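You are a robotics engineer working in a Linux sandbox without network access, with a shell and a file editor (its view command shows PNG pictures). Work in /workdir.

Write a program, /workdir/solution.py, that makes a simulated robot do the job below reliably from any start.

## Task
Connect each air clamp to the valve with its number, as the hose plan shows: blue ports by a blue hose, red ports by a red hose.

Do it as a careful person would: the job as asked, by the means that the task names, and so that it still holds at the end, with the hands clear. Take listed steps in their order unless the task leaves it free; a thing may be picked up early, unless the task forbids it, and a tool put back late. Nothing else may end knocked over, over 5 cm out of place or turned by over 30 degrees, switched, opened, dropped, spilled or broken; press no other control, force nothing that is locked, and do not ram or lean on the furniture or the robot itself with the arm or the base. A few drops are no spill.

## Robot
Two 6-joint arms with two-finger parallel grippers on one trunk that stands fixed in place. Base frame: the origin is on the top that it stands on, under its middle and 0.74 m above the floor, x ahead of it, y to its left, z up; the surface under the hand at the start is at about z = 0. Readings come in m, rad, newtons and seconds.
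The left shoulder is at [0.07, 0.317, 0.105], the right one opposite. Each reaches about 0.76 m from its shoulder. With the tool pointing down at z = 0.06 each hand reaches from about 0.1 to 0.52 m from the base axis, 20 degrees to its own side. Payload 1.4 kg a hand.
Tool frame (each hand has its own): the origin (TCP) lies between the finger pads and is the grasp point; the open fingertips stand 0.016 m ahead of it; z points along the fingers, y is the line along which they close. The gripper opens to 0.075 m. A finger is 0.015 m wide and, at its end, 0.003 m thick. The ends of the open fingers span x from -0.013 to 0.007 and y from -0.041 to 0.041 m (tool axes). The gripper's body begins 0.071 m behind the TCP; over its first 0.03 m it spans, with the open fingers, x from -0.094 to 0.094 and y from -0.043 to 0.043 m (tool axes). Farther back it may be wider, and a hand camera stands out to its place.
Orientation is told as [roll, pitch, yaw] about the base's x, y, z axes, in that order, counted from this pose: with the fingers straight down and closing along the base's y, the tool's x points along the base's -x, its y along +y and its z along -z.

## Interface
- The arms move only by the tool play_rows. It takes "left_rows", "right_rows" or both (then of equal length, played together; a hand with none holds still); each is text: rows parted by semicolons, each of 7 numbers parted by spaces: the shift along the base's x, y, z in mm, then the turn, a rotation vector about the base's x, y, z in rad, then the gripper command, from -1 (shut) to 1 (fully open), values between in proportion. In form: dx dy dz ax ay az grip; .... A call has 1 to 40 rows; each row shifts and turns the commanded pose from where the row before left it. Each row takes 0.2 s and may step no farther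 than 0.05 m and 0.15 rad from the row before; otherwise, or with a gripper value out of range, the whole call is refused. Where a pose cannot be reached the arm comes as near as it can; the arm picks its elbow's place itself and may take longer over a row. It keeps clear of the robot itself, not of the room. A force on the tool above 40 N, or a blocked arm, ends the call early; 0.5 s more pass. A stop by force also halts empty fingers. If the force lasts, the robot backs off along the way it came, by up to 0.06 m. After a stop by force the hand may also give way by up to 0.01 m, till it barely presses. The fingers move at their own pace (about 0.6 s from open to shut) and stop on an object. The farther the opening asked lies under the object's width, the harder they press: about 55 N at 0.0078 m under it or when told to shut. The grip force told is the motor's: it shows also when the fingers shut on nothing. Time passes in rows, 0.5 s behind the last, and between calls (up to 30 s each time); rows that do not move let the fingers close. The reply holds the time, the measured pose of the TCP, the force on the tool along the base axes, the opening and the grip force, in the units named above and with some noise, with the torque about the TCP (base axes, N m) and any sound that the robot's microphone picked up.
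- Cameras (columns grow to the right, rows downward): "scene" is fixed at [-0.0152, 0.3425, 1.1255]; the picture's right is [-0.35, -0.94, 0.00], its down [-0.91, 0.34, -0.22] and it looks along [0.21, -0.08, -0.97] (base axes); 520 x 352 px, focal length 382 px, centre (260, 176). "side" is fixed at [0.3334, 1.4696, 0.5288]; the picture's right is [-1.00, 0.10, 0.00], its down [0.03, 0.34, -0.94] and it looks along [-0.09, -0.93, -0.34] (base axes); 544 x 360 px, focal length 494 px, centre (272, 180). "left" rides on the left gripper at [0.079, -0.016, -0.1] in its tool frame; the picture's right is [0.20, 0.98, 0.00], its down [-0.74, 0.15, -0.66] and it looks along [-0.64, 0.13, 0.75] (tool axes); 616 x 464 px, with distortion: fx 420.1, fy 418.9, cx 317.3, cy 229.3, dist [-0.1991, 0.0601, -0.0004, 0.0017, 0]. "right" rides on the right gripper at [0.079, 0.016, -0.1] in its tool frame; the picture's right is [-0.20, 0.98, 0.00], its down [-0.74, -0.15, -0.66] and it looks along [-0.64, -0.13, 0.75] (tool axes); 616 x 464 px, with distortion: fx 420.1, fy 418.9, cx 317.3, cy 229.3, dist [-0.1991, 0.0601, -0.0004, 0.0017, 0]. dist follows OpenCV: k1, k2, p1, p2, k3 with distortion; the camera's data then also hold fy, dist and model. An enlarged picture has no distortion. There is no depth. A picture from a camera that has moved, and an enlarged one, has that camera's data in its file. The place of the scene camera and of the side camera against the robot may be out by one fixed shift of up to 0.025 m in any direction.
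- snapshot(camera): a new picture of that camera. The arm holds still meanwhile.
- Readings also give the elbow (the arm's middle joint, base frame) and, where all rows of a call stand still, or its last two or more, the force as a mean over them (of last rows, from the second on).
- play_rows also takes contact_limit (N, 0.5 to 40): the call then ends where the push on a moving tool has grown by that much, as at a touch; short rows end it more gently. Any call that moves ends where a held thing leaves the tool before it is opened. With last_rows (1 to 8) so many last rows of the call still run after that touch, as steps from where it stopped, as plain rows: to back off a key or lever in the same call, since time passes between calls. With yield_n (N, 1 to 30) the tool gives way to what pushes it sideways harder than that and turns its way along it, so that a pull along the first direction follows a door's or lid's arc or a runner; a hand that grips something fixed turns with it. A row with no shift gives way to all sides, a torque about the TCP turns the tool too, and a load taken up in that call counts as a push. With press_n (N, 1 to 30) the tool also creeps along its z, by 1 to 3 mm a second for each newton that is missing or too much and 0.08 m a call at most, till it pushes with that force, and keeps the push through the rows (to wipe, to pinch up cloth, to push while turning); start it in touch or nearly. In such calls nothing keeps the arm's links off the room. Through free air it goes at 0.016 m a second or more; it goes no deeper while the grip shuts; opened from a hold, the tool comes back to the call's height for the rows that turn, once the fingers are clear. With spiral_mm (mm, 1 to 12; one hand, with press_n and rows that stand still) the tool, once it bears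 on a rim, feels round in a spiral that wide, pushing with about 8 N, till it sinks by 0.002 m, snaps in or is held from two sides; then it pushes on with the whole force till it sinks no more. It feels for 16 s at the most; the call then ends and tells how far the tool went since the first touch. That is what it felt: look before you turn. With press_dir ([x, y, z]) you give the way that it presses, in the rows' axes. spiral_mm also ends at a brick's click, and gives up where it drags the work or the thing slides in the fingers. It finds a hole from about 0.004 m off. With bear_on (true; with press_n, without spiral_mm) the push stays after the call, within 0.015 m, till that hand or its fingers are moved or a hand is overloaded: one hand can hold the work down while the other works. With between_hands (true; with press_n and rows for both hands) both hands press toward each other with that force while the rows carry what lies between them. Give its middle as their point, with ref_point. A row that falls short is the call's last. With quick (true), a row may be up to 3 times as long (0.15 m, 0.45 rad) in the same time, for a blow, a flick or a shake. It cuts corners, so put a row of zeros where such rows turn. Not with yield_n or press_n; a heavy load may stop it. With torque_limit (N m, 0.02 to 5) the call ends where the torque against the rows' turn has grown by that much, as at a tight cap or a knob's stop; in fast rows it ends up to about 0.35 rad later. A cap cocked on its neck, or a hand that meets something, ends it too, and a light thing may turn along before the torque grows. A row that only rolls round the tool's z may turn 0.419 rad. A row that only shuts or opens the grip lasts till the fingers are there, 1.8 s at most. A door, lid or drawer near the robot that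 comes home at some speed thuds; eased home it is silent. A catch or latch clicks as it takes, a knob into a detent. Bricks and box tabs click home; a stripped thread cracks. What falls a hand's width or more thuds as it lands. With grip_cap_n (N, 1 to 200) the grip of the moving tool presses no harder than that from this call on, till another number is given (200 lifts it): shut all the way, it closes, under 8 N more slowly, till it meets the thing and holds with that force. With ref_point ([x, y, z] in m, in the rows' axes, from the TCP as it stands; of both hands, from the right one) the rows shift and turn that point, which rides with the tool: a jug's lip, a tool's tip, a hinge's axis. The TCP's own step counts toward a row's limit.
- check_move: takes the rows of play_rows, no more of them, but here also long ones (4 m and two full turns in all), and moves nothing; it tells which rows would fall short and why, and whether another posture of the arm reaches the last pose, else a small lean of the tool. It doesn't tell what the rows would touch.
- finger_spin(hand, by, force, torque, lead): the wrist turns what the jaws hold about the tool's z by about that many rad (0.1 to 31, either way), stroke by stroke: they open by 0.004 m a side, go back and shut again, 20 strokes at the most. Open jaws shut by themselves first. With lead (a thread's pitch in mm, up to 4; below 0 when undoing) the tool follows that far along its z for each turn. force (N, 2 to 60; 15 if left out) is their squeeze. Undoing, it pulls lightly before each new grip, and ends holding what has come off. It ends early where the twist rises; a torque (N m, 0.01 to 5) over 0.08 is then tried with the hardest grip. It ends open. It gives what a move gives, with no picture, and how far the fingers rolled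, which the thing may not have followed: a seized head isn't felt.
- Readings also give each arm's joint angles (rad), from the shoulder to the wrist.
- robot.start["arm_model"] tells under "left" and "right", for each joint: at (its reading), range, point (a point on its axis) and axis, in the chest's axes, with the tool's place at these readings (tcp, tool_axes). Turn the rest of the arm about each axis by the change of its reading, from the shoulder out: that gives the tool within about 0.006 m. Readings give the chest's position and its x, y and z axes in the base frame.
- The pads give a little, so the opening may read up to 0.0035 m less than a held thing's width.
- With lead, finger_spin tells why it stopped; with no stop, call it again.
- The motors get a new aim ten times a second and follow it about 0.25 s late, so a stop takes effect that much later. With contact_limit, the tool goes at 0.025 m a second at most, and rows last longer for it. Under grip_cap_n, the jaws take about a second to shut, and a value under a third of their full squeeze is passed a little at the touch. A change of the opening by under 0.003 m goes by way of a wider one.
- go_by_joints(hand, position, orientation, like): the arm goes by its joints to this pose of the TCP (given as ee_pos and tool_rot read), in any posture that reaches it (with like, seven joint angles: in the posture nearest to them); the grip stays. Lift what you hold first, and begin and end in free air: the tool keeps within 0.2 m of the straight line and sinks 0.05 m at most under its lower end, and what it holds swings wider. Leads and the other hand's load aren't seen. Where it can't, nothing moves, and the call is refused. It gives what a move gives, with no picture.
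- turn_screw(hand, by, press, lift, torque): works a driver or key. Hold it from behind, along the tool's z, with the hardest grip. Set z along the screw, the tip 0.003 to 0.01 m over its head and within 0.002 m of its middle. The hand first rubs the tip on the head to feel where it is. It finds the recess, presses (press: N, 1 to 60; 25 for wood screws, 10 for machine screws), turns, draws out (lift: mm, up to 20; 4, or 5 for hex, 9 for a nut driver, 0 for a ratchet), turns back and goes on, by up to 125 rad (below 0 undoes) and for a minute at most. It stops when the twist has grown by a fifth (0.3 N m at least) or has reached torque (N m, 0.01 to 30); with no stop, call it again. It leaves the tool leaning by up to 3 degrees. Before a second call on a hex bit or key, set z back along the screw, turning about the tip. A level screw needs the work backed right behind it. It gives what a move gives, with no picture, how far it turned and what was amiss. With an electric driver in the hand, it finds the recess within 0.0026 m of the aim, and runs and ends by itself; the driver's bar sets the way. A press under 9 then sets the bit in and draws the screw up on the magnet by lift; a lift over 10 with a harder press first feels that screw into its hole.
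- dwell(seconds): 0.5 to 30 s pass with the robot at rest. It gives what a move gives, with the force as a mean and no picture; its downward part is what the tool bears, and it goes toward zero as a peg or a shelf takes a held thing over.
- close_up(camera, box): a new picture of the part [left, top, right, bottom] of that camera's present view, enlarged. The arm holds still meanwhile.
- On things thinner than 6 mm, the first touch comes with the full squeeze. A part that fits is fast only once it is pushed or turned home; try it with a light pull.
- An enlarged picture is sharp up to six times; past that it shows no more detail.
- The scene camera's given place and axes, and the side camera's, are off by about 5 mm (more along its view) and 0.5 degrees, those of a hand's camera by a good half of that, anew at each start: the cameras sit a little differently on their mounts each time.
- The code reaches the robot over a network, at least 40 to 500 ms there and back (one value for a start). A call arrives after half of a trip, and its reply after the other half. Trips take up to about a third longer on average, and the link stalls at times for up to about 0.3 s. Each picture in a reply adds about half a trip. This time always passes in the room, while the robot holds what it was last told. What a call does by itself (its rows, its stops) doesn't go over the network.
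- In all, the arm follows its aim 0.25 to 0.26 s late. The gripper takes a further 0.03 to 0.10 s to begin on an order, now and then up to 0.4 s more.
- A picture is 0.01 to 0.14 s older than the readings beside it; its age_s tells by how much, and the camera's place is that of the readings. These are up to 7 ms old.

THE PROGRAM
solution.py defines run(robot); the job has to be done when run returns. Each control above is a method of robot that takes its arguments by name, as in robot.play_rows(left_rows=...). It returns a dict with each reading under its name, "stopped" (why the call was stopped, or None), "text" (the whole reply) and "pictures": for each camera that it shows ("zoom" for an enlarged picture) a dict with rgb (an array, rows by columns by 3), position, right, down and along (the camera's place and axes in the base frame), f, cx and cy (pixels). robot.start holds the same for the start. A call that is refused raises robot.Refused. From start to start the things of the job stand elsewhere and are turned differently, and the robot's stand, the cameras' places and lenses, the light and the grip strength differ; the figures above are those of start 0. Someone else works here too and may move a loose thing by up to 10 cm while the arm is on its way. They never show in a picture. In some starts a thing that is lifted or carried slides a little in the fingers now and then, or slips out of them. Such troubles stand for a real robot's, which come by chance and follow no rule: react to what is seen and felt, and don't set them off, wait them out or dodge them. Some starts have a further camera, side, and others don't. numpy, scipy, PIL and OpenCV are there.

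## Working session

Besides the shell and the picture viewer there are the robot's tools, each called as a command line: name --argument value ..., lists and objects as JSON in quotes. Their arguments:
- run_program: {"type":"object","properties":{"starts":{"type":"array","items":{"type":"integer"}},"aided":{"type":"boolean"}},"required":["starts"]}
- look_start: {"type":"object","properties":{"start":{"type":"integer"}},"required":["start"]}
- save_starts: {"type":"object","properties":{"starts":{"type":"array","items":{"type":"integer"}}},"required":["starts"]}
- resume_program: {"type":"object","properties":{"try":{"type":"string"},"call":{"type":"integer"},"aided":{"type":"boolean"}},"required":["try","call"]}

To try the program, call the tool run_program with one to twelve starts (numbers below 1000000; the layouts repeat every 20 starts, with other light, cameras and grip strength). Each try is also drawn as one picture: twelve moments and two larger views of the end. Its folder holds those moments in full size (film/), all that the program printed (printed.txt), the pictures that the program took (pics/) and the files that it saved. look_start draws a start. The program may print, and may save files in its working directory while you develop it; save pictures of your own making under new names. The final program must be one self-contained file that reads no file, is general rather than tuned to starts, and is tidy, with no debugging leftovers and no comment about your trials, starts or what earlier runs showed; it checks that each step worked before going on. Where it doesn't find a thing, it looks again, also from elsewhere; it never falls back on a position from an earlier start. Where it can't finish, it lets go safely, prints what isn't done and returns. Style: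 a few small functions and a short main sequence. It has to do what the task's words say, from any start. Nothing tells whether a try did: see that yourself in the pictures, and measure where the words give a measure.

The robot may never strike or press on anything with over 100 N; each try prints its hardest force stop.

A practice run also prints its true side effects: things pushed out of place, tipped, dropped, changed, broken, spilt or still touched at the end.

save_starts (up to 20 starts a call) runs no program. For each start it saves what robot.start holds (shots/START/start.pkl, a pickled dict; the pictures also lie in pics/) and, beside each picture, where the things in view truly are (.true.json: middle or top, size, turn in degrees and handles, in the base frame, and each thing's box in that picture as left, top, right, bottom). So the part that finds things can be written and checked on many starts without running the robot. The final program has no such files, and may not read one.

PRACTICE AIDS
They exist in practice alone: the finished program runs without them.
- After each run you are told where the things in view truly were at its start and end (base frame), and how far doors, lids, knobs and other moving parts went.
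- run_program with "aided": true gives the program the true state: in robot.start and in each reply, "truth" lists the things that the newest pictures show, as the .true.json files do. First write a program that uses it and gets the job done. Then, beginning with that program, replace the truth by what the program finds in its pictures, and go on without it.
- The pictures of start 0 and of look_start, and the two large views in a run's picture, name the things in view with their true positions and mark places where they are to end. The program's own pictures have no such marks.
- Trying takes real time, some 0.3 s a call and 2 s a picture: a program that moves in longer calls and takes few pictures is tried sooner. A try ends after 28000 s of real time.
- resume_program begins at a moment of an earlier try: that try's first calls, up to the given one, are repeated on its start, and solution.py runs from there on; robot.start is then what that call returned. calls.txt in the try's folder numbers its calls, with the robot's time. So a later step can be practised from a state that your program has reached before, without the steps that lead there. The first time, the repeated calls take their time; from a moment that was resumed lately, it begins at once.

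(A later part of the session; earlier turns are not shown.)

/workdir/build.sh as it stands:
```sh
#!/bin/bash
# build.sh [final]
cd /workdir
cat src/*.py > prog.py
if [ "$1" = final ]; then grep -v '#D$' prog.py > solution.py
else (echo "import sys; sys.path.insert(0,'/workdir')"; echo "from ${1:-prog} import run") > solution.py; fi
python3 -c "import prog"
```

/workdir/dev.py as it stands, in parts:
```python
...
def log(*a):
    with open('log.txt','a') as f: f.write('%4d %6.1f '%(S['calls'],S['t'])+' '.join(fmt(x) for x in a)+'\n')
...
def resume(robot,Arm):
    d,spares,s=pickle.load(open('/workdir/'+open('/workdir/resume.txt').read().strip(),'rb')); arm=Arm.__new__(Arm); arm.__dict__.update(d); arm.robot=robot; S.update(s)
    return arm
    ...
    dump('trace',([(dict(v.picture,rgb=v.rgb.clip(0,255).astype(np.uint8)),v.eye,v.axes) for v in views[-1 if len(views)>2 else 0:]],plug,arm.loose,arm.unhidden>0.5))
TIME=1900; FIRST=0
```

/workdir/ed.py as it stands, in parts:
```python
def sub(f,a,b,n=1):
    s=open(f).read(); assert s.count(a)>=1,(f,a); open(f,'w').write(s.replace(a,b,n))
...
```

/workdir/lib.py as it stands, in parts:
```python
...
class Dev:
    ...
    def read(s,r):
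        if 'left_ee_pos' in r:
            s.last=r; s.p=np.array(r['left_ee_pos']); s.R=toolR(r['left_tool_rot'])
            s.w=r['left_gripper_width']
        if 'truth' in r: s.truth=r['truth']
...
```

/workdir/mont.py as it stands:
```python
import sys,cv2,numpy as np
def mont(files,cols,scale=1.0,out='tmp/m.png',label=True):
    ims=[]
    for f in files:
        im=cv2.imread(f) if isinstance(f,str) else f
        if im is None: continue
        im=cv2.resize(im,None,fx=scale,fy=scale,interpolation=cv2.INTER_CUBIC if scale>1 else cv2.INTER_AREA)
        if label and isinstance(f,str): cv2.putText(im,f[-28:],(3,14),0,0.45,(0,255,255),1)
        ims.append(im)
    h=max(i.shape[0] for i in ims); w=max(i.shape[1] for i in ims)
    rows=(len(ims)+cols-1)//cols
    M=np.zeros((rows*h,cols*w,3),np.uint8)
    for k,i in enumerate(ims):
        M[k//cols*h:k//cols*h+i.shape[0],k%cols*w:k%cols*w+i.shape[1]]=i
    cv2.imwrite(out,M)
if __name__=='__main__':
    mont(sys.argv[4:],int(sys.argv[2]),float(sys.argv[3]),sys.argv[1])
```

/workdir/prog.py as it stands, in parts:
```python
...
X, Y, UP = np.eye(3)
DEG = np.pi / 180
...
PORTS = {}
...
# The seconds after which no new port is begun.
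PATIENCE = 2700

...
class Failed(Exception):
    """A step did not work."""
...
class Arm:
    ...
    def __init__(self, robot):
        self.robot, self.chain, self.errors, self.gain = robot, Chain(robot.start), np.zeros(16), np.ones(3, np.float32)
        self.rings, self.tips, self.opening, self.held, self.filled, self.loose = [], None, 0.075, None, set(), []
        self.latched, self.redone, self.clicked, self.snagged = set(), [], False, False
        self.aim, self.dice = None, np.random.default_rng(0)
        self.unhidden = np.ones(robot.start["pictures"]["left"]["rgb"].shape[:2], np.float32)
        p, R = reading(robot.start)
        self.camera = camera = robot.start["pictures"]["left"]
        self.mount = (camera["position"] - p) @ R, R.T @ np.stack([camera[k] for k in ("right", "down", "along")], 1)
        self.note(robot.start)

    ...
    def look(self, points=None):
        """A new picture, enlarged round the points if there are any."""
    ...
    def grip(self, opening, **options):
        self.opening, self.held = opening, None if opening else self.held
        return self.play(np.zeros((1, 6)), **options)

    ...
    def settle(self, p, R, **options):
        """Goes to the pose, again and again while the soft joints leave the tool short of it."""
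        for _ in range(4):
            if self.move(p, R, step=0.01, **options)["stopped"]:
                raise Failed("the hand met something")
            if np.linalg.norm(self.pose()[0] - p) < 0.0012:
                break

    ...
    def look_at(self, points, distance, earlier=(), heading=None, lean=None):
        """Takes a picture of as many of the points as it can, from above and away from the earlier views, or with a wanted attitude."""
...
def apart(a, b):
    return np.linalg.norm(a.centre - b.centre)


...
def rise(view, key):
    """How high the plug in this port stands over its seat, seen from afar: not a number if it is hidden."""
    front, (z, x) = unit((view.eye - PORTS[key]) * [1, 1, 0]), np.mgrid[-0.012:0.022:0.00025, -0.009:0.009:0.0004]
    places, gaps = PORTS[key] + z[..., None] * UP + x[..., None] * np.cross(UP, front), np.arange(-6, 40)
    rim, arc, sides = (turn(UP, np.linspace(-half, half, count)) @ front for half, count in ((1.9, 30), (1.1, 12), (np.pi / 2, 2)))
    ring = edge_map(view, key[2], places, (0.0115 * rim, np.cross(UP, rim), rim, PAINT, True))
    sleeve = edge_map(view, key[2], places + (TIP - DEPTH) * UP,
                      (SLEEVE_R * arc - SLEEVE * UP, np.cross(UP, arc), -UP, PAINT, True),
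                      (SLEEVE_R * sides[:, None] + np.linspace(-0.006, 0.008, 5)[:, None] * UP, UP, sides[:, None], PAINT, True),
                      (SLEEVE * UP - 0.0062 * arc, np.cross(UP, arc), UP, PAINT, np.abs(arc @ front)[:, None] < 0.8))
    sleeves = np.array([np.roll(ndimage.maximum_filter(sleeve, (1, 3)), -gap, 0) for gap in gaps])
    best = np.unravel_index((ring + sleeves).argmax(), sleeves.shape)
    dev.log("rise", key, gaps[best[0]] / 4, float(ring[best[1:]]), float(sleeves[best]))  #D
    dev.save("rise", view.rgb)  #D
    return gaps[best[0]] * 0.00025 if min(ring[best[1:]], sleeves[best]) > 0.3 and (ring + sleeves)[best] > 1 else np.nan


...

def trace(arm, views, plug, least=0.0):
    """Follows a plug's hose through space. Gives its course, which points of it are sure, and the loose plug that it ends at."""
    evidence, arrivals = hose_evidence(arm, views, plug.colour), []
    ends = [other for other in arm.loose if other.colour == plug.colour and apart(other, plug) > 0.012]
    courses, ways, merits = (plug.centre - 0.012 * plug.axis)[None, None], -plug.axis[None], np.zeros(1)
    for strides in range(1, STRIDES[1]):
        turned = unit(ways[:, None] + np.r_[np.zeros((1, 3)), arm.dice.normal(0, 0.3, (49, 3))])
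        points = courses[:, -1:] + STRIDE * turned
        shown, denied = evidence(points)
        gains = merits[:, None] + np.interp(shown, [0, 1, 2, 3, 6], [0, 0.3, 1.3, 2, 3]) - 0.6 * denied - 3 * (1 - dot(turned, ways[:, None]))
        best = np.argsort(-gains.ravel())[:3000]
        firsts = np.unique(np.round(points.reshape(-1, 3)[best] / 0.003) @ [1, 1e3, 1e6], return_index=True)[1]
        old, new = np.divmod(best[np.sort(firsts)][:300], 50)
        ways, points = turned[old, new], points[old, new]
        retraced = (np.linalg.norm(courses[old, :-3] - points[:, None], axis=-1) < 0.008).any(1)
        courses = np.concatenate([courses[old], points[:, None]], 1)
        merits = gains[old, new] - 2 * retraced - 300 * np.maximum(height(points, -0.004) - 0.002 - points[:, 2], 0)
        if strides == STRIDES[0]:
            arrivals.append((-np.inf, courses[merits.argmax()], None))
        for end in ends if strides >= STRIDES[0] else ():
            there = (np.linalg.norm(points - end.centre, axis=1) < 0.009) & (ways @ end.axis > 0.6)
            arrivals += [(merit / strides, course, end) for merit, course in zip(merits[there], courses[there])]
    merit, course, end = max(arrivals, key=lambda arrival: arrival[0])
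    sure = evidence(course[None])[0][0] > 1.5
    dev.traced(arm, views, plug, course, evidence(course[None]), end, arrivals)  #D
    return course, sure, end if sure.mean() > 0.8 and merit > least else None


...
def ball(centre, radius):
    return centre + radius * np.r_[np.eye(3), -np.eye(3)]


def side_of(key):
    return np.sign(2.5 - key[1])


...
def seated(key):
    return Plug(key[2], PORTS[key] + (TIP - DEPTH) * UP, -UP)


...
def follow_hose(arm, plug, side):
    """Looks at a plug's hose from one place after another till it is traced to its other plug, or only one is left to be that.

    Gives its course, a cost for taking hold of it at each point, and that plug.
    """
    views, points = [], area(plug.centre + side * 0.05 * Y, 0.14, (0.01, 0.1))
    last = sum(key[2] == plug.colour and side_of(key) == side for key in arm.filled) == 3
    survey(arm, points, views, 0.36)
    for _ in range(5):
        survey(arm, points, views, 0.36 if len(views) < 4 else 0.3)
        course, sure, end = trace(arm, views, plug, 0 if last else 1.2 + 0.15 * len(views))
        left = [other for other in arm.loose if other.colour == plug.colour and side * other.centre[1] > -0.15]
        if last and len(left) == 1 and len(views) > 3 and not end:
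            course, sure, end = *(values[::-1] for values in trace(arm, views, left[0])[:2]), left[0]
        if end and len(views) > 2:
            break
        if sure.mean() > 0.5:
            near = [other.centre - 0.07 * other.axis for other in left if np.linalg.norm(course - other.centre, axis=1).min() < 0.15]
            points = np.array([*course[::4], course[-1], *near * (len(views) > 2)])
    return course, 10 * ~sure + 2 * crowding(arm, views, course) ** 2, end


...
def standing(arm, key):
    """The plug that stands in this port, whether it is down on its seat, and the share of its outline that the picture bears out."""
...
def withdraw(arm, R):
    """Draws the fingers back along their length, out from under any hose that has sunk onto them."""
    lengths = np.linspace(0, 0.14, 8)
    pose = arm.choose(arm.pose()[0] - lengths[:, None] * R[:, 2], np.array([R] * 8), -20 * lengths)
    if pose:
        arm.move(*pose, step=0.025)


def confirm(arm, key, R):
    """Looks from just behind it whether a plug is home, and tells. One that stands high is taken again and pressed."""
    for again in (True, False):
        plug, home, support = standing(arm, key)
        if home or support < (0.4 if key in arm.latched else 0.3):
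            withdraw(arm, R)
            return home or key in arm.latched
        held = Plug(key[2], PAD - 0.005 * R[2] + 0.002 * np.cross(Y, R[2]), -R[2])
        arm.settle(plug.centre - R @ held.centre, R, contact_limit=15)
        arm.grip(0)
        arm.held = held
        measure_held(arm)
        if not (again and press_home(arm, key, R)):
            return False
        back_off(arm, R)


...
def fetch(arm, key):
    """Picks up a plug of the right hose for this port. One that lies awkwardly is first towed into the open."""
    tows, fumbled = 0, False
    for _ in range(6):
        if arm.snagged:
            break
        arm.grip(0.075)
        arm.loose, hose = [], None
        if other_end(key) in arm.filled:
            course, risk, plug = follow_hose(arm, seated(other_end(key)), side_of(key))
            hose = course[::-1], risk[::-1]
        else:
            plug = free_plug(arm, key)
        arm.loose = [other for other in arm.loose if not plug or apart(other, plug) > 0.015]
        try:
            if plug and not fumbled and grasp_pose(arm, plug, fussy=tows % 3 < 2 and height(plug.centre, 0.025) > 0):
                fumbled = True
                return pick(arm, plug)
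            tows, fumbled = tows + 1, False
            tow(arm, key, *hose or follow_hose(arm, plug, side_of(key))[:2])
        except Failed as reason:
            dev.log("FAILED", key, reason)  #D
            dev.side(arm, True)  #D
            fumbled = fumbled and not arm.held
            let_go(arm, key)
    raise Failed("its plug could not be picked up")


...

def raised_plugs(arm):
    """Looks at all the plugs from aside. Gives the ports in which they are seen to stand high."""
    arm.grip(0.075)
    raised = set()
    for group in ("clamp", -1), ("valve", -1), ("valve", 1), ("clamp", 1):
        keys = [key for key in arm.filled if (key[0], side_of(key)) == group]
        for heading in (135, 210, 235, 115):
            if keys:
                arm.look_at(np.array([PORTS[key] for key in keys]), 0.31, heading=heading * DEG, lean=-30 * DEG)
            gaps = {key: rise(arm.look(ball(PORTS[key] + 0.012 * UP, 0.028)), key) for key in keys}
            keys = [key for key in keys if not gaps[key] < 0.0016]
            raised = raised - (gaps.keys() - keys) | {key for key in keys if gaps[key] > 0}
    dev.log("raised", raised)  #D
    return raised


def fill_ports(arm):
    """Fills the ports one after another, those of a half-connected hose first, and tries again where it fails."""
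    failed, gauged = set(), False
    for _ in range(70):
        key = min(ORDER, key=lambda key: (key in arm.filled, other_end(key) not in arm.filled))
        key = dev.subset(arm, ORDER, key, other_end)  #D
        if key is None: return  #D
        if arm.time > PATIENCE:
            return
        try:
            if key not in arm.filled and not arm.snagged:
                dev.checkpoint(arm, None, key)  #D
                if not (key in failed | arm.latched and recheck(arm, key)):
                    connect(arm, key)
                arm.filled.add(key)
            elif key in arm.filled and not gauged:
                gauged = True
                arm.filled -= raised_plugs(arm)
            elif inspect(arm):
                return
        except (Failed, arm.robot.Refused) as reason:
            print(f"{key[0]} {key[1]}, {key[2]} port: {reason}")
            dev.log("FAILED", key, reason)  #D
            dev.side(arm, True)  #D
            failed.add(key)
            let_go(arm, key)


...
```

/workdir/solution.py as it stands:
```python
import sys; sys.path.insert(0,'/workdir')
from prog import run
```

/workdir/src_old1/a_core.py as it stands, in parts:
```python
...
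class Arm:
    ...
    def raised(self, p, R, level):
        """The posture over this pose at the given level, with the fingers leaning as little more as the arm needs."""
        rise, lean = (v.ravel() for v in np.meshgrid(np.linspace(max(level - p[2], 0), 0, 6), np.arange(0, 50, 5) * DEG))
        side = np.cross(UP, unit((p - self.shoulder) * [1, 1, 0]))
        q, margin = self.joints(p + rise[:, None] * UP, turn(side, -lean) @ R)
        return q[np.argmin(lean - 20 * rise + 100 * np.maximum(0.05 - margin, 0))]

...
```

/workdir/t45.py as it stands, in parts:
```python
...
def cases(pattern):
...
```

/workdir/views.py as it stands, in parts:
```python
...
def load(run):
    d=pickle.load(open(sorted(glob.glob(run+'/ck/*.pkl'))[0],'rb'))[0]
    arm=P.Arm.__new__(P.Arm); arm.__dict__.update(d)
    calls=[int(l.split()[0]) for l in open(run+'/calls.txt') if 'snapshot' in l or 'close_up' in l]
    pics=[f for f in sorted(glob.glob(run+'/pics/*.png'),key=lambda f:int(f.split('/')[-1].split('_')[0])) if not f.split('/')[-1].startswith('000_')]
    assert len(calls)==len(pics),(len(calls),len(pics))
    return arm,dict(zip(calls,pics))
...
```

```bash
cd /workdir && cat ed.py && cp -r src src_old10 && python3 - <<'E'
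from ed import *
sub(A,"self.latched, self.redone, self.clicked, self.snagged = set(), [], False, False","self.latched, self.raised, self.redone, self.clicked, self.snagged = set(), set(), [], False, False")
sub(A,"PATIENCE = 2700","PATIENCE = 3600")
sub(C,'seen from afar: not a number if it is hidden."""','seen from afar, or None if it is hidden."""')
sub(C,"[best] > 1 else np.nan","[best] > 1 else None")
sub(D,'''    for again in (True, False):
        plug, home, support = standing(arm, key)
        if home or support < (0.4 if key in arm.latched else 0.3):
            withdraw(arm, R)
            return home or key in arm.latched
''','''    for again in (arm.redone.count(key) < 2, False):
        plug, home, support = standing(arm, key)
        if key not in arm.raised and (home or support < (0.4 if key in arm.latched else 0.3)):
            withdraw(arm, R)
            return home or key in arm.latched
        arm.raised.discard(key)
''')
sub(D,"arm.settle(plug.centre - R @ held.centre, R, contact_limit=15)","arm.settle((plug.centre if support > 0.2 else seated(key).centre + 0.003 * UP) - R @ held.centre, R, contact_limit=15)")
s=open(Z).read()
a=s.index("def raised_plugs"); b=s.index("def fill_ports")
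s=s[:a]+'''def gauge(arm, ports):
    """Looks at the plugs in these ports from aside. Those that are seen to stand high are marked to be done again."""
    arm.grip(0.075)
    excess = {key: [] for key in ports}
    for group in ("clamp", -1), ("valve", -1), ("valve", 1), ("clamp", 1):
        keys = [key for key in ports if (key[0], side_of(key)) == group]
        for heading in (135, 210, 235, 115):
            if keys:
                arm.look_at(np.array([PORTS[key] for key in keys]), 0.31, heading=heading * DEG, lean=-30 * DEG)
            for key in keys:
                gap = rise(arm.look(ball(PORTS[key] + 0.012 * UP, 0.028)), key)
                if gap is not None:
                    excess[key].append(gap - 0.0016 - 0.0003 * arm.redone.count(key))
            keys = [key for key in keys if np.median(excess[key] or 1) > 0]
    arm.raised = {key for key in ports if np.median(excess[key] or 0) > 0}
    arm.filled -= arm.raised
    arm.redone += arm.raised
    dev.log("raised", arm.raised)  #D


'''+s[b:]
s=s.replace("failed, gauged = set(), False","failed, gauged = set(), set()")
s=s.replace('''                arm.filled.add(key)
            elif key in arm.filled and not gauged:
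                gauged = True
                arm.filled -= raised_plugs(arm)
''','''                arm.filled.add(key)
                gauged.discard(key)
            elif key in arm.filled and arm.filled - gauged:
                fresh, gauged = arm.filled - gauged, set(PORTS)
                gauge(arm, fresh)
''')
s=s.replace('''        if arm.snagged:
            break
        arm.grip(0.075)
''','''        if arm.snagged:
            raise Failed("the arm caught on something")
        arm.grip(0.075)
''')
open(Z,'w').write(s)
E
sed -i 's/arm.__dict__.update(d); arm.robot=robot/arm.raised=set(); arm.__dict__.update(d); arm.robot=robot/; s/^TIME=1900/TIME=2700/' dev.py; ./build.sh; ls runs/046_start255/ck | tail -4; grep -n -E "=====|raised|inspected" runs/046_start255/log.txt | tail -6; cat resume.txt; cat rs.py; head -3 runs/046_start255/calls.txt
```

```text
def sub(f,a,b,n=1):
    s=open(f).read(); assert s.count(a)>=1,(f,a); open(f,'w').write(s.replace(a,b,n))
def between(f,a,b,new):
    s=open(f).read(); i=s.index(a); j=s.index(b,i) if b else len(s); open(f,'w').write(s[:i]+new+s[j:])
A,B,C,D,Z=['/workdir/src/%s.py'%n for n in('a_core','b_calib','c_plugs','d_steps','z_main')]
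0774.pkl
0807.pkl
0835.pkl
0905.pkl
999: 774 1147.0 ===== ('valve', 3, 'red')
1042: 807 1205.6 ===== ('clamp', 3, 'blue')
1079: 835 1245.6 ===== ('valve', 3, 'blue')
1154: 905 1326.4 raised {('clamp', 4, 'blue')}
1155: 905 1326.4 ===== ('clamp', 4, 'blue')
1166: 921 1352.0 inspected 16
runs/029_start2/ck/0083.pkl
import sys,glob,re,numpy as np
for run in sorted(glob.glob('runs/%s*'%sys.argv[1])):
    out=None;w_=0
    for l in open(run+'/log.txt'):
        w=l.split()
        if len(w)<4: continue
        vec=lambda i=0: np.array(re.findall(r'\[([^\]]*)\]',l)[i].split(),float)
        m=re.search(r' w(\d+\.\d) g',l)
        if m: w_=float(m.group(1))
        if w[2]=='=====': key=''.join(re.findall(r"'(\w)\w+', (\d), '(\w)",l)[0])
        if w[2]=='lying': ly='(%.0f,%.0f)%.0f'%(*vec()[:2],np.degrees(np.arctan2(vec(1)[1],vec(1)[0])))
        if w[2]=='touch':
            if out and 'sd' in out: print(out)
            out='%s %s %s %s %s:'%(run[-3:],key,w[0],ly,'/'.join(l.split('skew')[1].split()[::2]))
        if out is None: continue
        if w[2]=='held' and 'RING' not in out:
            c=vec(); phi=float(l.split('phi')[1].split()[0]); a=np.radians(phi); ax=np.array([np.sin(a),0,np.cos(a)]); o=c-np.array([2.1,0,13.3])
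            out+=' φ%.0f a%.0f d%.0f w%.0f%s'%(phi,o@ax,o@np.cross([0,1,0],ax),w_,'?' if float(l.split('support')[1].split()[0])<0.5 else '')
        if w[2]=='set': out+=' |sd(%.0f,%.0f)%s z%.0f'%(*vec()[:2],re.search(r' h(-?\d+)',l).group(1),vec(1)[2])
        if w[2]=='reseat': out+=',%.0f'%vec()[2]
        if w[2]=='ring' and 'RING' not in out: out+=' RING'
        if w[2]=='FAILED': out+=' F(%s w%.0f)'%(w[-3],w_)
    if out and 'sd' in out: print(out)
1 5.3 s play_rows
2 5.4 s snapshot
3 13.1 s play_rows
```

```bash
cd /workdir && sed -n 833,837p runs/046_start255/calls.txt; echo runs/046_start255/ck/0835.pkl > resume.txt
```

```text
833 1244.5 s play_rows
834 1244.7 s close_up
835 1245.6 s play_rows
836 1246.6 s play_rows
837 1252.2 s play_rows
```

resume_program --try "046_start255" --call 835 --aided true

```text
start 255: the program ran to its end; ended at 1624 s after 271 calls; force stops 4, the hardest at 44 N; side effects: none; picture: runs/047_start255/film.png
truly, at the start (base frame, m): blue clamp hose middle [0.247, 0.643, 0.003]; blue hose plug middle [0.196, 0.541, 0.007], turned 164.0 degrees; blue hose plug middle [0.235, 0.529, 0.007], turned 164.0 degrees; red clamp hose middle [0.324, 0.629, 0.003]; red hose plug middle [0.307, 0.516, 0.007], turned -179.0 degrees; red hose plug middle [0.347, 0.517, 0.007], turned -179.0 degrees; blue clamp hose middle [0.39, 0.609, 0.003]; blue hose plug middle [0.388, 0.494, 0.007], turned -171.0 degrees; blue hose plug middle [0.427, 0.501, 0.007], turned -171.0 degrees; red clamp hose middle [0.469, 0.634, 0.003]; red hose plug middle [0.497, 0.523, 0.007], turned -156.0 degrees; red hose plug middle [0.533, 0.539, 0.007], turned -156.0 degrees; blue clamp hose middle [0.191, -0.051, 0.003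]; blue hose plug middle [0.123, 0.041, 0.007], turned 26.0 degrees; blue hose plug middle [0.159, 0.059, 0.007], turned 26.0 degrees; red clamp hose middle [0.402, -0.139, 0.004]
truly, at the end (base frame, m): blue clamp hose middle [0.398, 0.345, 0.102]; blue hose plug middle [0.467, 0.282, 0.055], turned -18.0 degrees; blue hose plug middle [0.265, 0.377, 0.055], turned 106.0 degrees; red clamp hose middle [0.465, 0.419, 0.088]; red hose plug middle [0.499, 0.346, 0.055], turned 7.0 degrees; red hose plug middle [0.365, 0.41, 0.055], turned 91.0 degrees; blue clamp hose middle [0.465, 0.371, 0.115]; blue hose plug middle [0.466, 0.346, 0.055], turned 42.0 degrees; blue hose plug middle [0.365, 0.377, 0.055], turned 84.0 degrees; red clamp hose middle [0.388, 0.354, 0.114]; red hose plug middle [0.499, 0.282, 0.055], turned -22.0 degrees; red hose plug middle [0.266, 0.41, 0.055], turned 128.0 degrees; blue clamp hose middle [0.393, 0.129, 0.085]; blue hose plug middle [0.466, 0.218, 0.056], turned 68.0 degrees; blue hose plug middle [0.266, 0.122, 0.055], turned -92.0 degrees; red clamp hose middle [0.452, 0.079, 0.077]
clamp 4, blue port: the plug is not seen between the fingers
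clamp 4, blue port: the arm caught on something
```

```bash
cd /workdir; grep -n "raised" runs/047_start255/log.txt; awk '/raised/{f=1} f' runs/047_start255/log.txt | cut -c1-190 | head -75
```

```text
72: 902 1323.5 raised {('clamp', 4, 'blue')}
302:1093 1605.8 raised set()
 902 1323.5 raised {('clamp', 4, 'blue')}
 902 1323.5 ===== ('clamp', 4, 'blue')
 903 1328.8    . 15 p [ -39.  -123.1  107.6] h174 b-45 F [0.0, -0.3, 0.7] M [0.04, 0.04, -0.06] w26.5 g0   
 904 1328.8 standing ('clamp', 4, 'blue') [-0.57  0.41  3.04] 0.26
 905 1331.7    . 5 p [   0.9 -125.3   76. ] h175 b-45 F [-0.8, 0.4, 0.2] M [0.02, -0.02, 0.01] w26.5 g0 {'contact_limit': 15}  
 906 1332.7    . 1 p [   0.2 -128.2   77.4] h175 b-45 F [-0.1, 0.6, -0.6] M [-0.04, -0.02, 0.02] w26.5 g0 {'contact_limit': 15}  
 907 1333.5    . 1 p [  -0.  -126.1   77. ] h175 b-45 F [1.3, -1.3, -0.4] M [0.01, -0.01, 0.01] w26.5 g0 {'contact_limit': 15}  
 908 1334.5    . 1 p [   0.1 -126.1   76.9] h175 b-45 F [-0.6, -0.5, 0.5] M [0.0, 0.01, -0.01] w12.9 g60   
 909 1334.5 held [ 2.1 -0.6 14.9] phi 34 was 45 support 0.27 TRUE [0.265, 0.123, 0.056] yaw -41.0 tilt 1 | true-mine [-102.5    5.5   -5.8] mine -94/11
 909 1334.5 held [-1.6  0.3 11.2] phi 93 was 45 support 0.11 TRUE [0.265, 0.123, 0.056] yaw -41.0 tilt 1 | true-mine [-96.6   4.1 -13.1] mine 85/48
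 909 1334.5 FAILED ('clamp', 4, 'blue') the plug is not seen between the fingers
 912 1341.1    . 33 p [ -30.2 -203.3  145.4] h59 b22 F [-1.7, 6.8, -6.1] M [-0.26, -0.17, 0.1] w12.3 g60  stopped in row 26 (left hand): the force on the tool passed its limit at 40 N (the r
 913 1342.1    . 1 p [ -22.4 -207.6  149.4] h56 b24 F [-0.7, 0.3, -1.3] M [0.0, 0.0, 0.01] w29.6 g0 {'grip_cap_n': 200}  
 914 1342.9    . 3 p [ -22.4 -207.6  149.5] h56 b24 F [-0.3, -0.9, -0.8] M [-0.01, 0.01, 0.03] w29.6 g0   left hand out of reach, approached as far as the arm can: row 1 (row 1: joint 4 at i
 915 1344.1    . 1 p [ -21.8 -208.   152. ] h55 b24 F [0.2, -0.7, -0.3] M [0.02, 0.01, -0.01] w74.4 g0   
 916 1347.5    . 13 p [-76.  105.4 206.2] h60 b40 F [-0.2, -0.2, 0.8] M [-0.01, 0.01, -0.02] w74.4 g0   
 918 1350.0    . 8 p [-96.6 181.3 200.5] h90 b10 F [0.4, -0.4, -0.7] M [0.01, 0.03, -0.01] w74.4 g0   
 920 1353.1    . 11 p [104.6  -5.8 213.1] h45 b29 F [1.1, -0.7, 0.7] M [-0.06, 0.01, 0.0] w74.4 g0   
 922 1355.6    . 8 p [ 93.3  77.9 190.6] h75 b1 F [0.2, -0.6, 0.0] M [0.02, -0.01, 0.03] w74.4 g0   
 924 1358.7    . 11 p [ -64.7 -138.5  212.2] h15 b30 F [0.1, -1.1, -0.2] M [-0.03, 0.0, -0.03] w74.4 g0   
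 926 1360.6    . 5 p [-139.3 -121.4  188.9] h15 b38 F [-0.3, -0.8, 0.3] M [0.03, 0.0, -0.06] w74.4 g0   
 927 1360.6 inspected 15
 927 1360.6 ===== ('clamp', 4, 'blue')
 928 1366.5    . 23 p [ -35.8 -123.1  108.9] h175 b-44 F [0.0, -0.1, 0.6] M [0.02, 0.05, 0.01] w26.2 g0   
 929 1366.5 standing ('clamp', 4, 'blue') [ -0.   -0.5 -11.6] 0.01
 930 1368.5    . 6 p [-134.2 -115.6  205.7] h175 b-45 F [0.6, -0.3, -1.2] M [-0.02, -0.02, -0.06] w26.2 g0   
 931 1369.7    . 1 p [-133.3 -114.3  207.1] h175 b-45 F [-0.2, -0.1, 0.1] M [0.01, -0.03, 0.0] w75.0 g0   
 932 1373.0    . 13 p [  -3.3 -125.6  255.5] h255 b8 F [-0.1, 0.5, -0.6] M [0.05, -0.01, 0.0] w75.0 g0   
 933 1373.0 survey b(13,-195,8)100
 934 1375.6    . 7 p [ 10.5 -19.  255.1] h271 b34 F [-0.5, 0.0, -0.8] M [0.04, 0.03, 0.0] w75.0 g0   
 935 1375.6 survey 
 935 1375.6 trace 2 222222222222222222222222222222222222222222222 denied 0.01 end [ 97.7 -40.5  92.3] 
 936 1378.5    . 7 p [ 81.2 -58.  256.7] h284 b41 F [-1.2, -0.4, -1.1] M [-0.04, 0.01, -0.02] w75.0 g0   
 937 1378.5 survey 
 937 1378.5 trace 3 333333333333333333333333333333333333332323233 denied 0.08 end [  59.7 -140.5   42.4] 
 938 1382.4    . 12 p [ -78.  -218.8  223.4] h226 b-9 F [0.9, -1.3, 0.6] M [-0.02, 0.03, 0.04] w75.0 g0   
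 939 1382.4 survey b(31,-179,23)110
 939 1382.4 trace 4 334444444444444444444433333444433444444444444 denied 0.06 end [ -96.3 -123.2   44. ] 
 940 1385.9    . 9 p [ -84.2 -118.2  193.8] h180 b-9 F [1.1, -0.4, 0.9] M [0.02, -0.02, 0.02] w75.0 g0   
 941 1385.9 survey 
 941 1385.9 trace 5 455545555555555555555544443555444555555555555 denied 0.10 end [ -99.1 -134.6   41.8] 
 942 1390.5    . 15 p [-33.9 -69.5 183.1] h90 b-19 F [1.5, 0.3, 1.0] M [-0.03, 0.03, -0.02] w75.0 g0   
 943 1390.5 survey b(22,-268,8)90
 943 1390.5 trace 6 466656666666666666666655554666655656666666666 denied 0.11 end [ -92.  -116.3   42.5] 
 943 1390.5 tow 9 [ -92.  -116.3   42.5] at [ -77.5 -135.3  118.3] way 152 slope -0.77 h152 b0 0.99
 944 1394.6    . 11 p [ -76.7 -135.6  160.7] h152 b-1 F [-0.7, -0.1, 0.3] M [-0.02, -0.01, -0.02] w27.9 g0   
 945 1395.9    . 2 p [ -78.  -135.   142.2] h152 b0 F [1.6, -1.2, 1.1] M [0.0, 0.04, 0.02] w27.9 g0 {'contact_limit': 15}  
 946 1396.8    . 1 p [ -77.5 -134.9  142.5] h153 b0 F [-1.0, 1.3, -0.7] M [0.0, 0.0, 0.01] w27.9 g0 {'contact_limit': 15}  
 948 1398.8    . 1 p [ -77.4 -135.   111.4] h153 b0 F [1.7, -1.4, 1.1] M [0.04, 0.03, 0.02] w27.9 g0 {'contact_limit': 6}  
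 949 1401.0    . 1 p [ -77.1 -135.9  111.7] h153 b0 F [-0.3, 0.1, 0.4] M [0.01, 0.0, 0.02] w3.3 g21 {'grip_cap_n': 6}  
 949 1401.0 hose width 3.30 [ 0.41 -0.62 -6.65]
 949 1401.0 tow to [   7.7 -254.6   25.5] h160
 950 1405.1    . 17 p [   8.  -248.5   25.7] h160 b0 F [-1.6, 4.6, -1.3] M [-0.07, -0.02, 0.11] w2.9 g20   heard: pop
 951 1405.1 hose width 2.90
 952 1406.7    . 1 p [   7.6 -246.4   25.9] h160 b1 F [-0.8, 0.9, -0.7] M [0.0, 0.05, 0.02] w30.0 g0 {'grip_cap_n': 200}  
 953 1407.9    . 3 p [   9.  -252.9   62.1] h160 b-1 F [-0.6, 1.2, -0.5] M [0.04, 0.0, -0.02] w29.6 g0   
 953 1407.9 FAILED ('clamp', 4, 'blue') the arm caught on something
 956 1409.2    . 1 p [   9.1 -253.    62.2] h160 b-1 F [0.8, 0.4, -1.2] M [-0.06, -0.01, 0.0] w29.6 g0 {'grip_cap_n': 200}  
 957 1410.2    . 2 p [   8.6 -254.2  102.9] h160 b-5 F [2.8, -2.7, 1.0] M [-0.01, -0.02, -0.04] w29.6 g0   
 958 1411.2    . 1 p [   8.9 -254.3  104.8] h160 b-5 F [-1.6, 0.9, -1.6] M [-0.01, -0.01, -0.03] w75.1 g0   
 959 1416.5    . 23 p [-58.3 116.4 210.4] h315 b19 F [0.1, 0.2, 1.0] M [0.03, 0.02, 0.0] w75.1 g0   
 961 1418.8    . 7 p [-84.2 169.  206.1] h345 b40 F [0.5, -0.1, 1.1] M [0.01, 0.03, -0.01] w75.1 g0   
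 963 1421.7    . 10 p [114.1  48.8 207.7] h300 b40 F [-1.3, -0.4, 0.5] M [-0.05, 0.02, -0.03] w75.1 g0   
 965 1424.3    . 8 p [ 98.5 -36.1 206.1] h270 b10 F [-2.5, 1.3, -2.1] M [0.0, -0.01, 0.04] w75.1 g0   
 967 1426.8    . 8 p [ -72.7 -141.8  209. ] h255 b19 F [1.5, -0.6, 0.5] M [0.02, 0.01, 0.0] w75.1 g0   
 969 1429.0    . 6 p [-93.8 -77.5 190.6] h255 b34 F [-1.2, -1.4, -1.6] M [0.01, 0.02, 0.04] w75.1 g0   
 970 1429.0 inspected 14
 970 1429.0 ===== ('clamp', 4, 'blue')
 971 1433.6    . 17 p [ -36.9 -123.7  109.1] h175 b-45 F [0.8, -0.7, 0.2] M [-0.03, 0.04, -0.04] w26.4 g0   
 972 1433.6 standing ('clamp', 4, 'blue') [-0.  -0.1 10.2] 0.12
 973 1435.7    . 6 p [-134.7 -115.7  206.8] h174 b-45 F [1.0, 0.3, -2.1] M [-0.01, 0.02, -0.04] w26.4 g0   
 974 1436.9    . 1 p [-134.4 -115.1  208.2] h175 b-45 F [-0.2, -1.1, -0.5] M [0.01, -0.04, 0.01] w75.0 g0   
 975 1440.3    . 13 p [  -1.5 -124.4  261.8] h255 b8 F [-2.1, 0.7, -0.9] M [0.02, -0.01, 0.0] w75.0 g0   
 976 1440.3 survey 
 977 1442.6    . 6 p [  95.  -128.9  242.7] h270 b29 F [0.5, -0.1, 1.1] M [0.05, -0.02, 0.0] w75.0 g0   
```

```bash
cd /workdir && ls runs/047_start255/dbg | awk -F_ '$1>=902 && $1<=952' | tr '\n' ' '; python3 mont.py tmp/a.jpg 3 0.8 runs/047_start255/dbg/0904_*.jpg runs/047_start255/dbg/0909_fit.jpg runs/047_start255/dbg/091[01]_*.jpg; python3 - <<'E'
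import cv2,numpy as np
im=cv2.imread('/workdir/runs/047_start255/dbg/0943_trace.jpg'); w=616
cv2.imwrite('/workdir/tmp/b.jpg',np.vstack([im[:,:3*w],im[:,3*w:]]))
E
```

```text
0902_rise.jpg 0904_fit.jpg 0904_ring.jpg 0909_fit.jpg 0909_held.pkl 0910_sideW.jpg 0911_sceneW.jpg 0917_top.jpg 0919_top.jpg 0921_top.jpg 0923_top.jpg 0925_top.jpg 0927_top.jpg 0929_fit.jpg 0929_ring.jpg 0935_trace.pkl 0937_trace.jpg 0937_trace.pkl 0939_trace.jpg 0939_trace.pkl 0941_trace.jpg 0941_trace.pkl 0943_trace.jpg 0943_trace.pkl 0947_tow.jpg 0951_towed.jpg 
```

View /workdir/tmp/a.jpg

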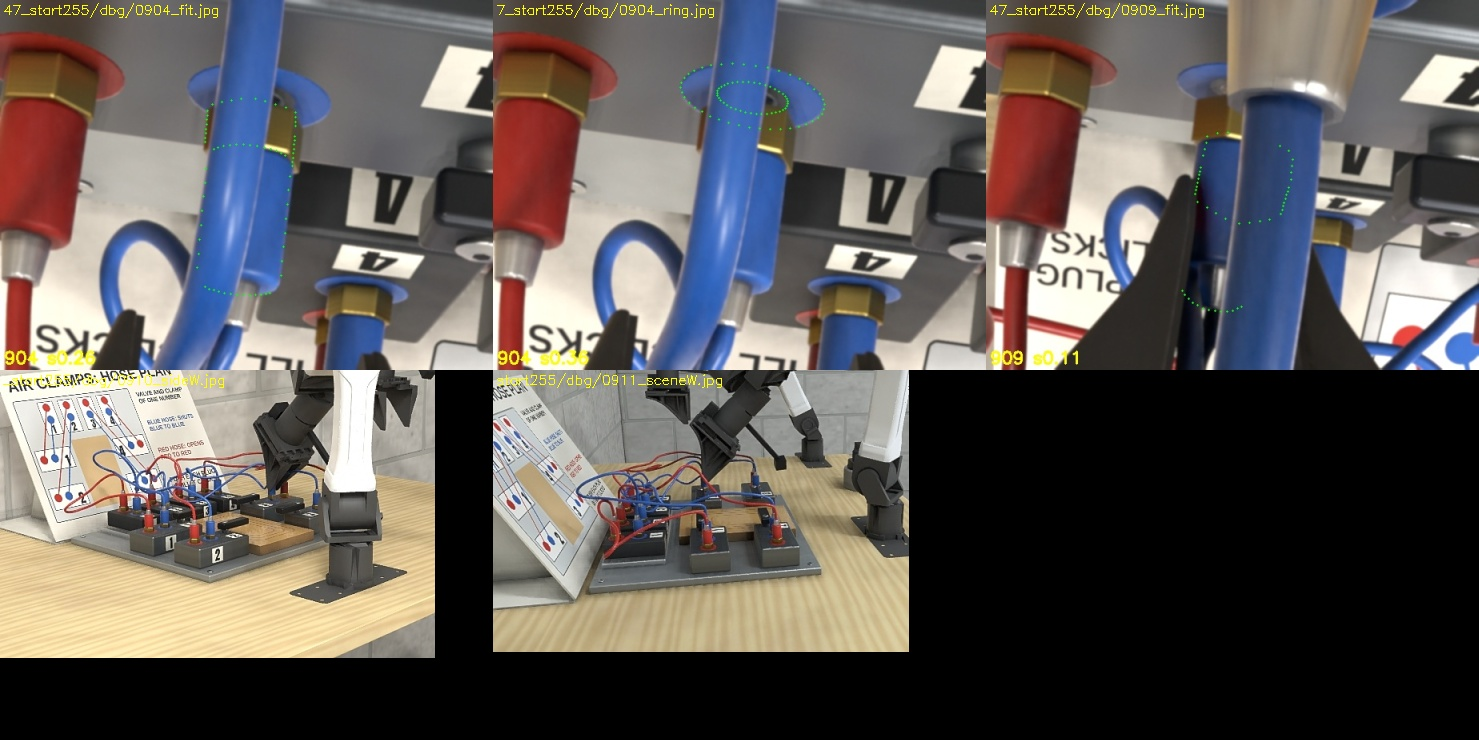

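View /workdir/tmp/b.jpg

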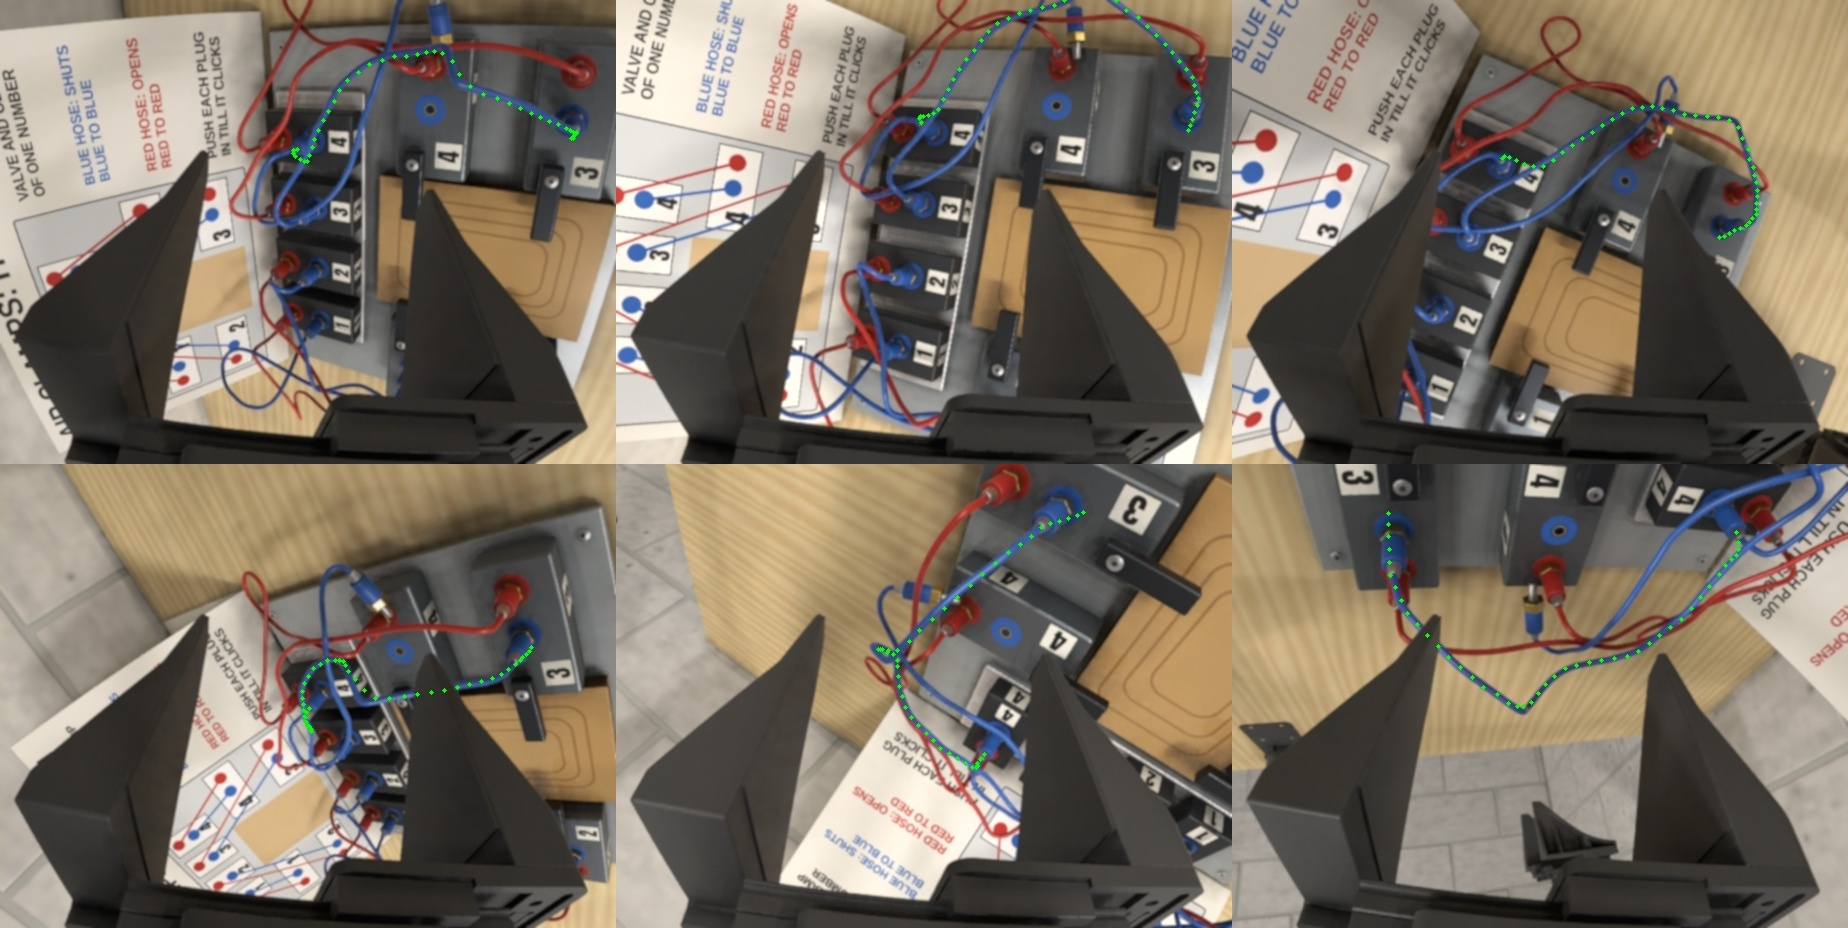

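```bash
cd /workdir && cat t45.py; ls runs/04[4-7]*/dbg/*trace.pkl | wc -l
```

```text
import sys,glob,pickle,cv2,numpy as np,time
import prog as P, dev
from prog import *
dev.S['offline']=True
class Fake: pass
def cases(pattern):
    for run in sorted(glob.glob('runs/%s*'%pattern)):
        views=[]
        for f in sorted(glob.glob(run+'/dbg/*trace.pkl')):
            V,plug,loose,un=pickle.load(open(f,'rb'))
            V=[View(dict(p,rgb=p['rgb'].astype(np.float32)),e,a) for p,e,a in V]
            views=V if len(V)==2 else views+V
            arm=Fake(); arm.loose=loose; arm.unhidden=np.float32(un); arm.dice=np.random.default_rng(0)
            yield f,arm,views,plug
if __name__=='__main__':
    out=[]
    dev.log=lambda *a:out.append(a)
    for f,arm,views,plug in cases(sys.argv[1]):
        if len(views)<3 or abs(plug.centre[0]-0.01)>1e-4: continue
        c,s,end=trace(arm,views,plug); a=out[-1][-1]
        if not end: continue
        arm.loose=arm.loose+[plug]
        c2,s2,back=trace(arm,views,end)
        if back is not plug: print(f[5:-10],len(views),a,'| back',out[-1][-1],'OK' if back is plug else 'none' if not back else 'OTHER')
        else: print('.',end='')
848
```

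```bash
cd /workdir && python3 - <<'E'
from ed import *
sub(C,'''def trace(arm, views, plug, least=0.0):
    """Follows a plug's hose through space. Gives its course, which points of it are sure, and the loose plug that it ends at."""
''','''def trace(arm, views, plug, least=0.0, taken=()):
    """Follows a plug's hose through space, shunning the points taken by other hoses.

    Gives its course, which points of it are sure, and the loose plug that it ends at.
    """
''')
sub(C,'''        merits = gains[old, new] - 2 * retraced - 300 *''','''        foreign = (np.linalg.norm(np.reshape(taken, (-1, 3)) - points[:, None], axis=-1) < 0.006).any(1)
        merits = gains[old, new] - 2 * retraced - foreign - 300 *''')
sub(D,'''    last = sum(key[2] == plug.colour and side_of(key) == side for key in arm.filled) == 3
''','''    others = [seated(key) for key in arm.filled if key[2] == plug.colour and side_of(key) == side]
    last = len(others) == 3
''')
sub(D,'''        course, sure, end = trace(arm, views, plug, 0 if last else 1.2 + 0.15 * len(views))
''','''        taken = [trace(arm, views, other)[0][:26] for other in others if apart(other, plug) > 0.01]
        course, sure, end = trace(arm, views, plug, 0 if last else 1.2 + 0.15 * len(views), taken)
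''')
sub(D,"trace(arm, views, left[0])[:2]","trace(arm, views, left[0], taken=taken)[:2]")
E
./build.sh; cat > t48.py <<'E'
from t45 import *
import os
out=[]
dev.log=lambda *a:out.append(a); dev.traced=lambda *a:None
n=0; T=0
for pat in sys.argv[1:]:
  for f,arm,views,plug in cases(pat):
    if len(views)<3: continue
    run,call=f.split('/dbg/'); call=int(call[:4])
    ck=[c for c in sorted(glob.glob(run+'/ck/*.pkl')) if int(c[-8:-4])<=call][-1]
    filled=pickle.load(open(ck,'rb'))[0]['filled']
    own=[k for k in filled if apart(seated(k),plug)<0.01]
    side=side_of(own[0]) if own else np.sign(plug.centre[1])
    others=[seated(k) for k in filled if k[2]==plug.colour and side_of(k)==side]
    if len(others)-len(own)==0: continue
    least=0 if len(others)==3 else 1.2+0.15*len(views)
    t=time.time(); c,s,e=trace(arm,views,plug,least); T+=time.time()-t; n+=1
    taken=[trace(arm,views,o)[0][:26] for o in others if apart(o,plug)>0.01]
    c2,s2,e2=trace(arm,views,plug,least,taken)
    near=lambda c:min(np.linalg.norm(c-o.centre,axis=1).min() for o in others if apart(o,plug)>0.01)<0.015
    if (e is None)!=(e2 is None) or (e and apart(e,e2)>0.015) or near(c) or near(c2): print(f[5:-10],own,len(views),'old',e and (e.centre*1000).round(),near(c),'new',e2 and (e2.centre*1000).round(),near(c2),(c2[-1]*1000).round(),flush=True)
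print(n,T/n)
E
(timeout 570 python3 t48.py 047 046 > tmp/o1.txt 2>&1 &) ; timeout 570 python3 t48.py 045 > tmp/o2.txt 2>&1; sleep 5; cat tmp/o1.txt tmp/o2.txt
```

```text
047_start255/dbg/0937 [('valve', 4, 'blue')] 3 old None False new None True [  34. -146.  104.]
047_start255/dbg/0939 [('valve', 4, 'blue')] 4 old None True new None False [  39. -134.  107.]
047_start255/dbg/0941 [('valve', 4, 'blue')] 5 old None True new None False [  21. -207.   84.]
047_start255/dbg/0943 [('valve', 4, 'blue')] 6 old None True new None False [  41. -124.  103.]
047_start255/dbg/0980 [('valve', 4, 'blue')] 3 old None True new None True [110. -48.  70.]
047_start255/dbg/0982 [('valve', 4, 'blue')] 4 old [  63. -211.    8.] True new None False [  28. -218.    9.]
046_start243/dbg/0648 [('clamp', 3, 'blue')] 3 old None False new [-185. -239.    8.] False [-191. -237.   12.]
046_start244/dbg/0586 [('clamp', 3, 'red')] 3 old None True new None True [   8. -166.   44.]
046_start244/dbg/0588 [] 4 old None True new None True [  75. -148.   32.]
046_start244/dbg/0611 [('clamp', 3, 'red')] 3 old None False new [ 169. -143.   20.] False [ 177. -143.   20.]
046_start244/dbg/0638 [('clamp', 3, 'red')] 3 old None True new None True [ 116. -129.   56.]
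046_start244/dbg/0640 [('clamp', 3, 'red')] 4 old [ 169. -140.   20.] False new None True [ 117. -118.   72.]
046_start245/dbg/0514 [('clamp', 2, 'blue')] 3 old None True new None True [-26. 103. 209.]
046_start245/dbg/0516 [] 4 old None False new None True [-72. 130.  91.]
046_start256/dbg/0487 [('clamp', 2, 'blue')] 3 old None True new None True [ 48. 231.   6.]
046_start256/dbg/0513 [('clamp', 2, 'blue')] 5 old None True new None True [ -2. 149. 112.]
046_start256/dbg/0515 [('clamp', 2, 'blue')] 6 old None False new None True [ 11. 121. 134.]
046_start256/dbg/0556 [] 4 old None True new None True [-16. 209. 159.]
046_start256/dbg/0571 [('clamp', 2, 'blue')] 4 old [-43. 196.   8.] False new None False [ 26. 175.  74.]
046_start256/dbg/0589 [('clamp', 2, 'blue')] 3 old [-47. 197.   8.] False new None False [ 75. 138. 102.]
046_start256/dbg/0782 [('valve', 1, 'blue')] 4 old None True new None False [  31. -118.   50.]
046_start256/dbg/0784 [('valve', 1, 'blue')] 5 old None True new None False [  37. -125.   43.]
046_start256/dbg/0786 [('valve', 1, 'blue')] 6 old None True new None False [  42. -128.   41.]
046_start256/dbg/0886 [('valve', 1, 'blue')] 4 old None False new [ 81. 134.  20.] False [ 86. 131.  26.]
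046_start256/dbg/0888 [('valve', 1, 'blue')] 5 old [ 81. 134.  20.] False new [130. 238.   8.] False [127. 245.   7.]
046_start256/dbg/0998 [('valve', 2, 'blue')] 3 old None False new [121. 234.   8.] False [120. 234.  17.]
046_start256/dbg/1000 [] 4 old None True new None True [124.  34.  43.]
046_start256/dbg/1226 [('clamp', 3, 'red')] 3 old [ -62. -206.    8.] False new None False [-119. -193.   47.]
124 0.37816089391708374
045_start231/dbg/0626 [('clamp', 3, 'red')] 3 old None True new [  75. -283.    8.] False [  83. -287.   10.]
045_start231/dbg/0652 [('clamp', 3, 'red')] 3 old [  49. -320.    8.] True new [  49. -320.    8.] True [  47. -328.   10.]
045_start233/dbg/0251 [] 4 old None True new None False [-80. 187.  94.]
045_start233/dbg/0264 [('clamp', 2, 'red')] 3 old None True new None True [ 28. 165. 126.]
045_start233/dbg/0268 [] 5 old None True new None True [-88. 171.  61.]
045_start235/dbg/0204 [('clamp', 2, 'red')] 3 old [-50. 285.   8.] False new None False [-74. 271.  40.]
045_start235/dbg/0644 [('clamp', 3, 'red')] 3 old [  55. -275.    8.] True new None False [  60. -287.   -0.]
045_start235/dbg/0793 [] 4 old None True new None False [ -73. -185.   94.]
045_start235/dbg/0984 [('valve', 4, 'blue')] 3 old None True new None False [  11. -147.   98.]
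045_start235/dbg/0986 [('valve', 4, 'blue')] 4 old None True new None True [ -82. -133.   59.]
045_start235/dbg/0988 [('valve', 4, 'blue')] 5 old None True new None True [ -88. -121.   76.]
045_start235/dbg/0990 [('valve', 4, 'blue')] 6 old None True new None False [ 115. -237.   27.]
045_start235/dbg/1007 [('valve', 4, 'blue')] 3 old None True new None False [  11. -139.   95.]
045_start235/dbg/1009 [('valve', 4, 'blue')] 4 old None True new None True [ -95. -132.   68.]
045_start235/dbg/1011 [('valve', 4, 'blue')] 5 old None True new None True [ -86. -122.   72.]
045_start235/dbg/1013 [('valve', 4, 'blue')] 6 old None True new None False [  10. -151.   94.]
045_start235/dbg/1203 [('valve', 4, 'red')] 3 old None True new None False [132. -97.  83.]
045_start235/dbg/1230 [] 4 old None True new None True [159. -91.  14.]
045_start246/dbg/0665 [] 4 old None False new None True [ 17. 178.  41.]
045_start246/dbg/0687 [] 4 old None True new None True [  3. 126.  93.]
045_start246/dbg/0703 [('clamp', 2, 'blue')] 3 old None False new [ 22. 239.   8.] False [ 27. 233.   5.]
045_start246/dbg/0963 [] 3 old None True new None False [  52. -223.    5.]
045_start246/dbg/1035 [] 3 old [ -19. -251.    8.] False new None False [-115. -252.   15.]
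045_start246/dbg/1103 [('clamp', 3, 'blue')] 3 old None True new None True [ -16. -178.   59.]
126 0.36074276197524296
```

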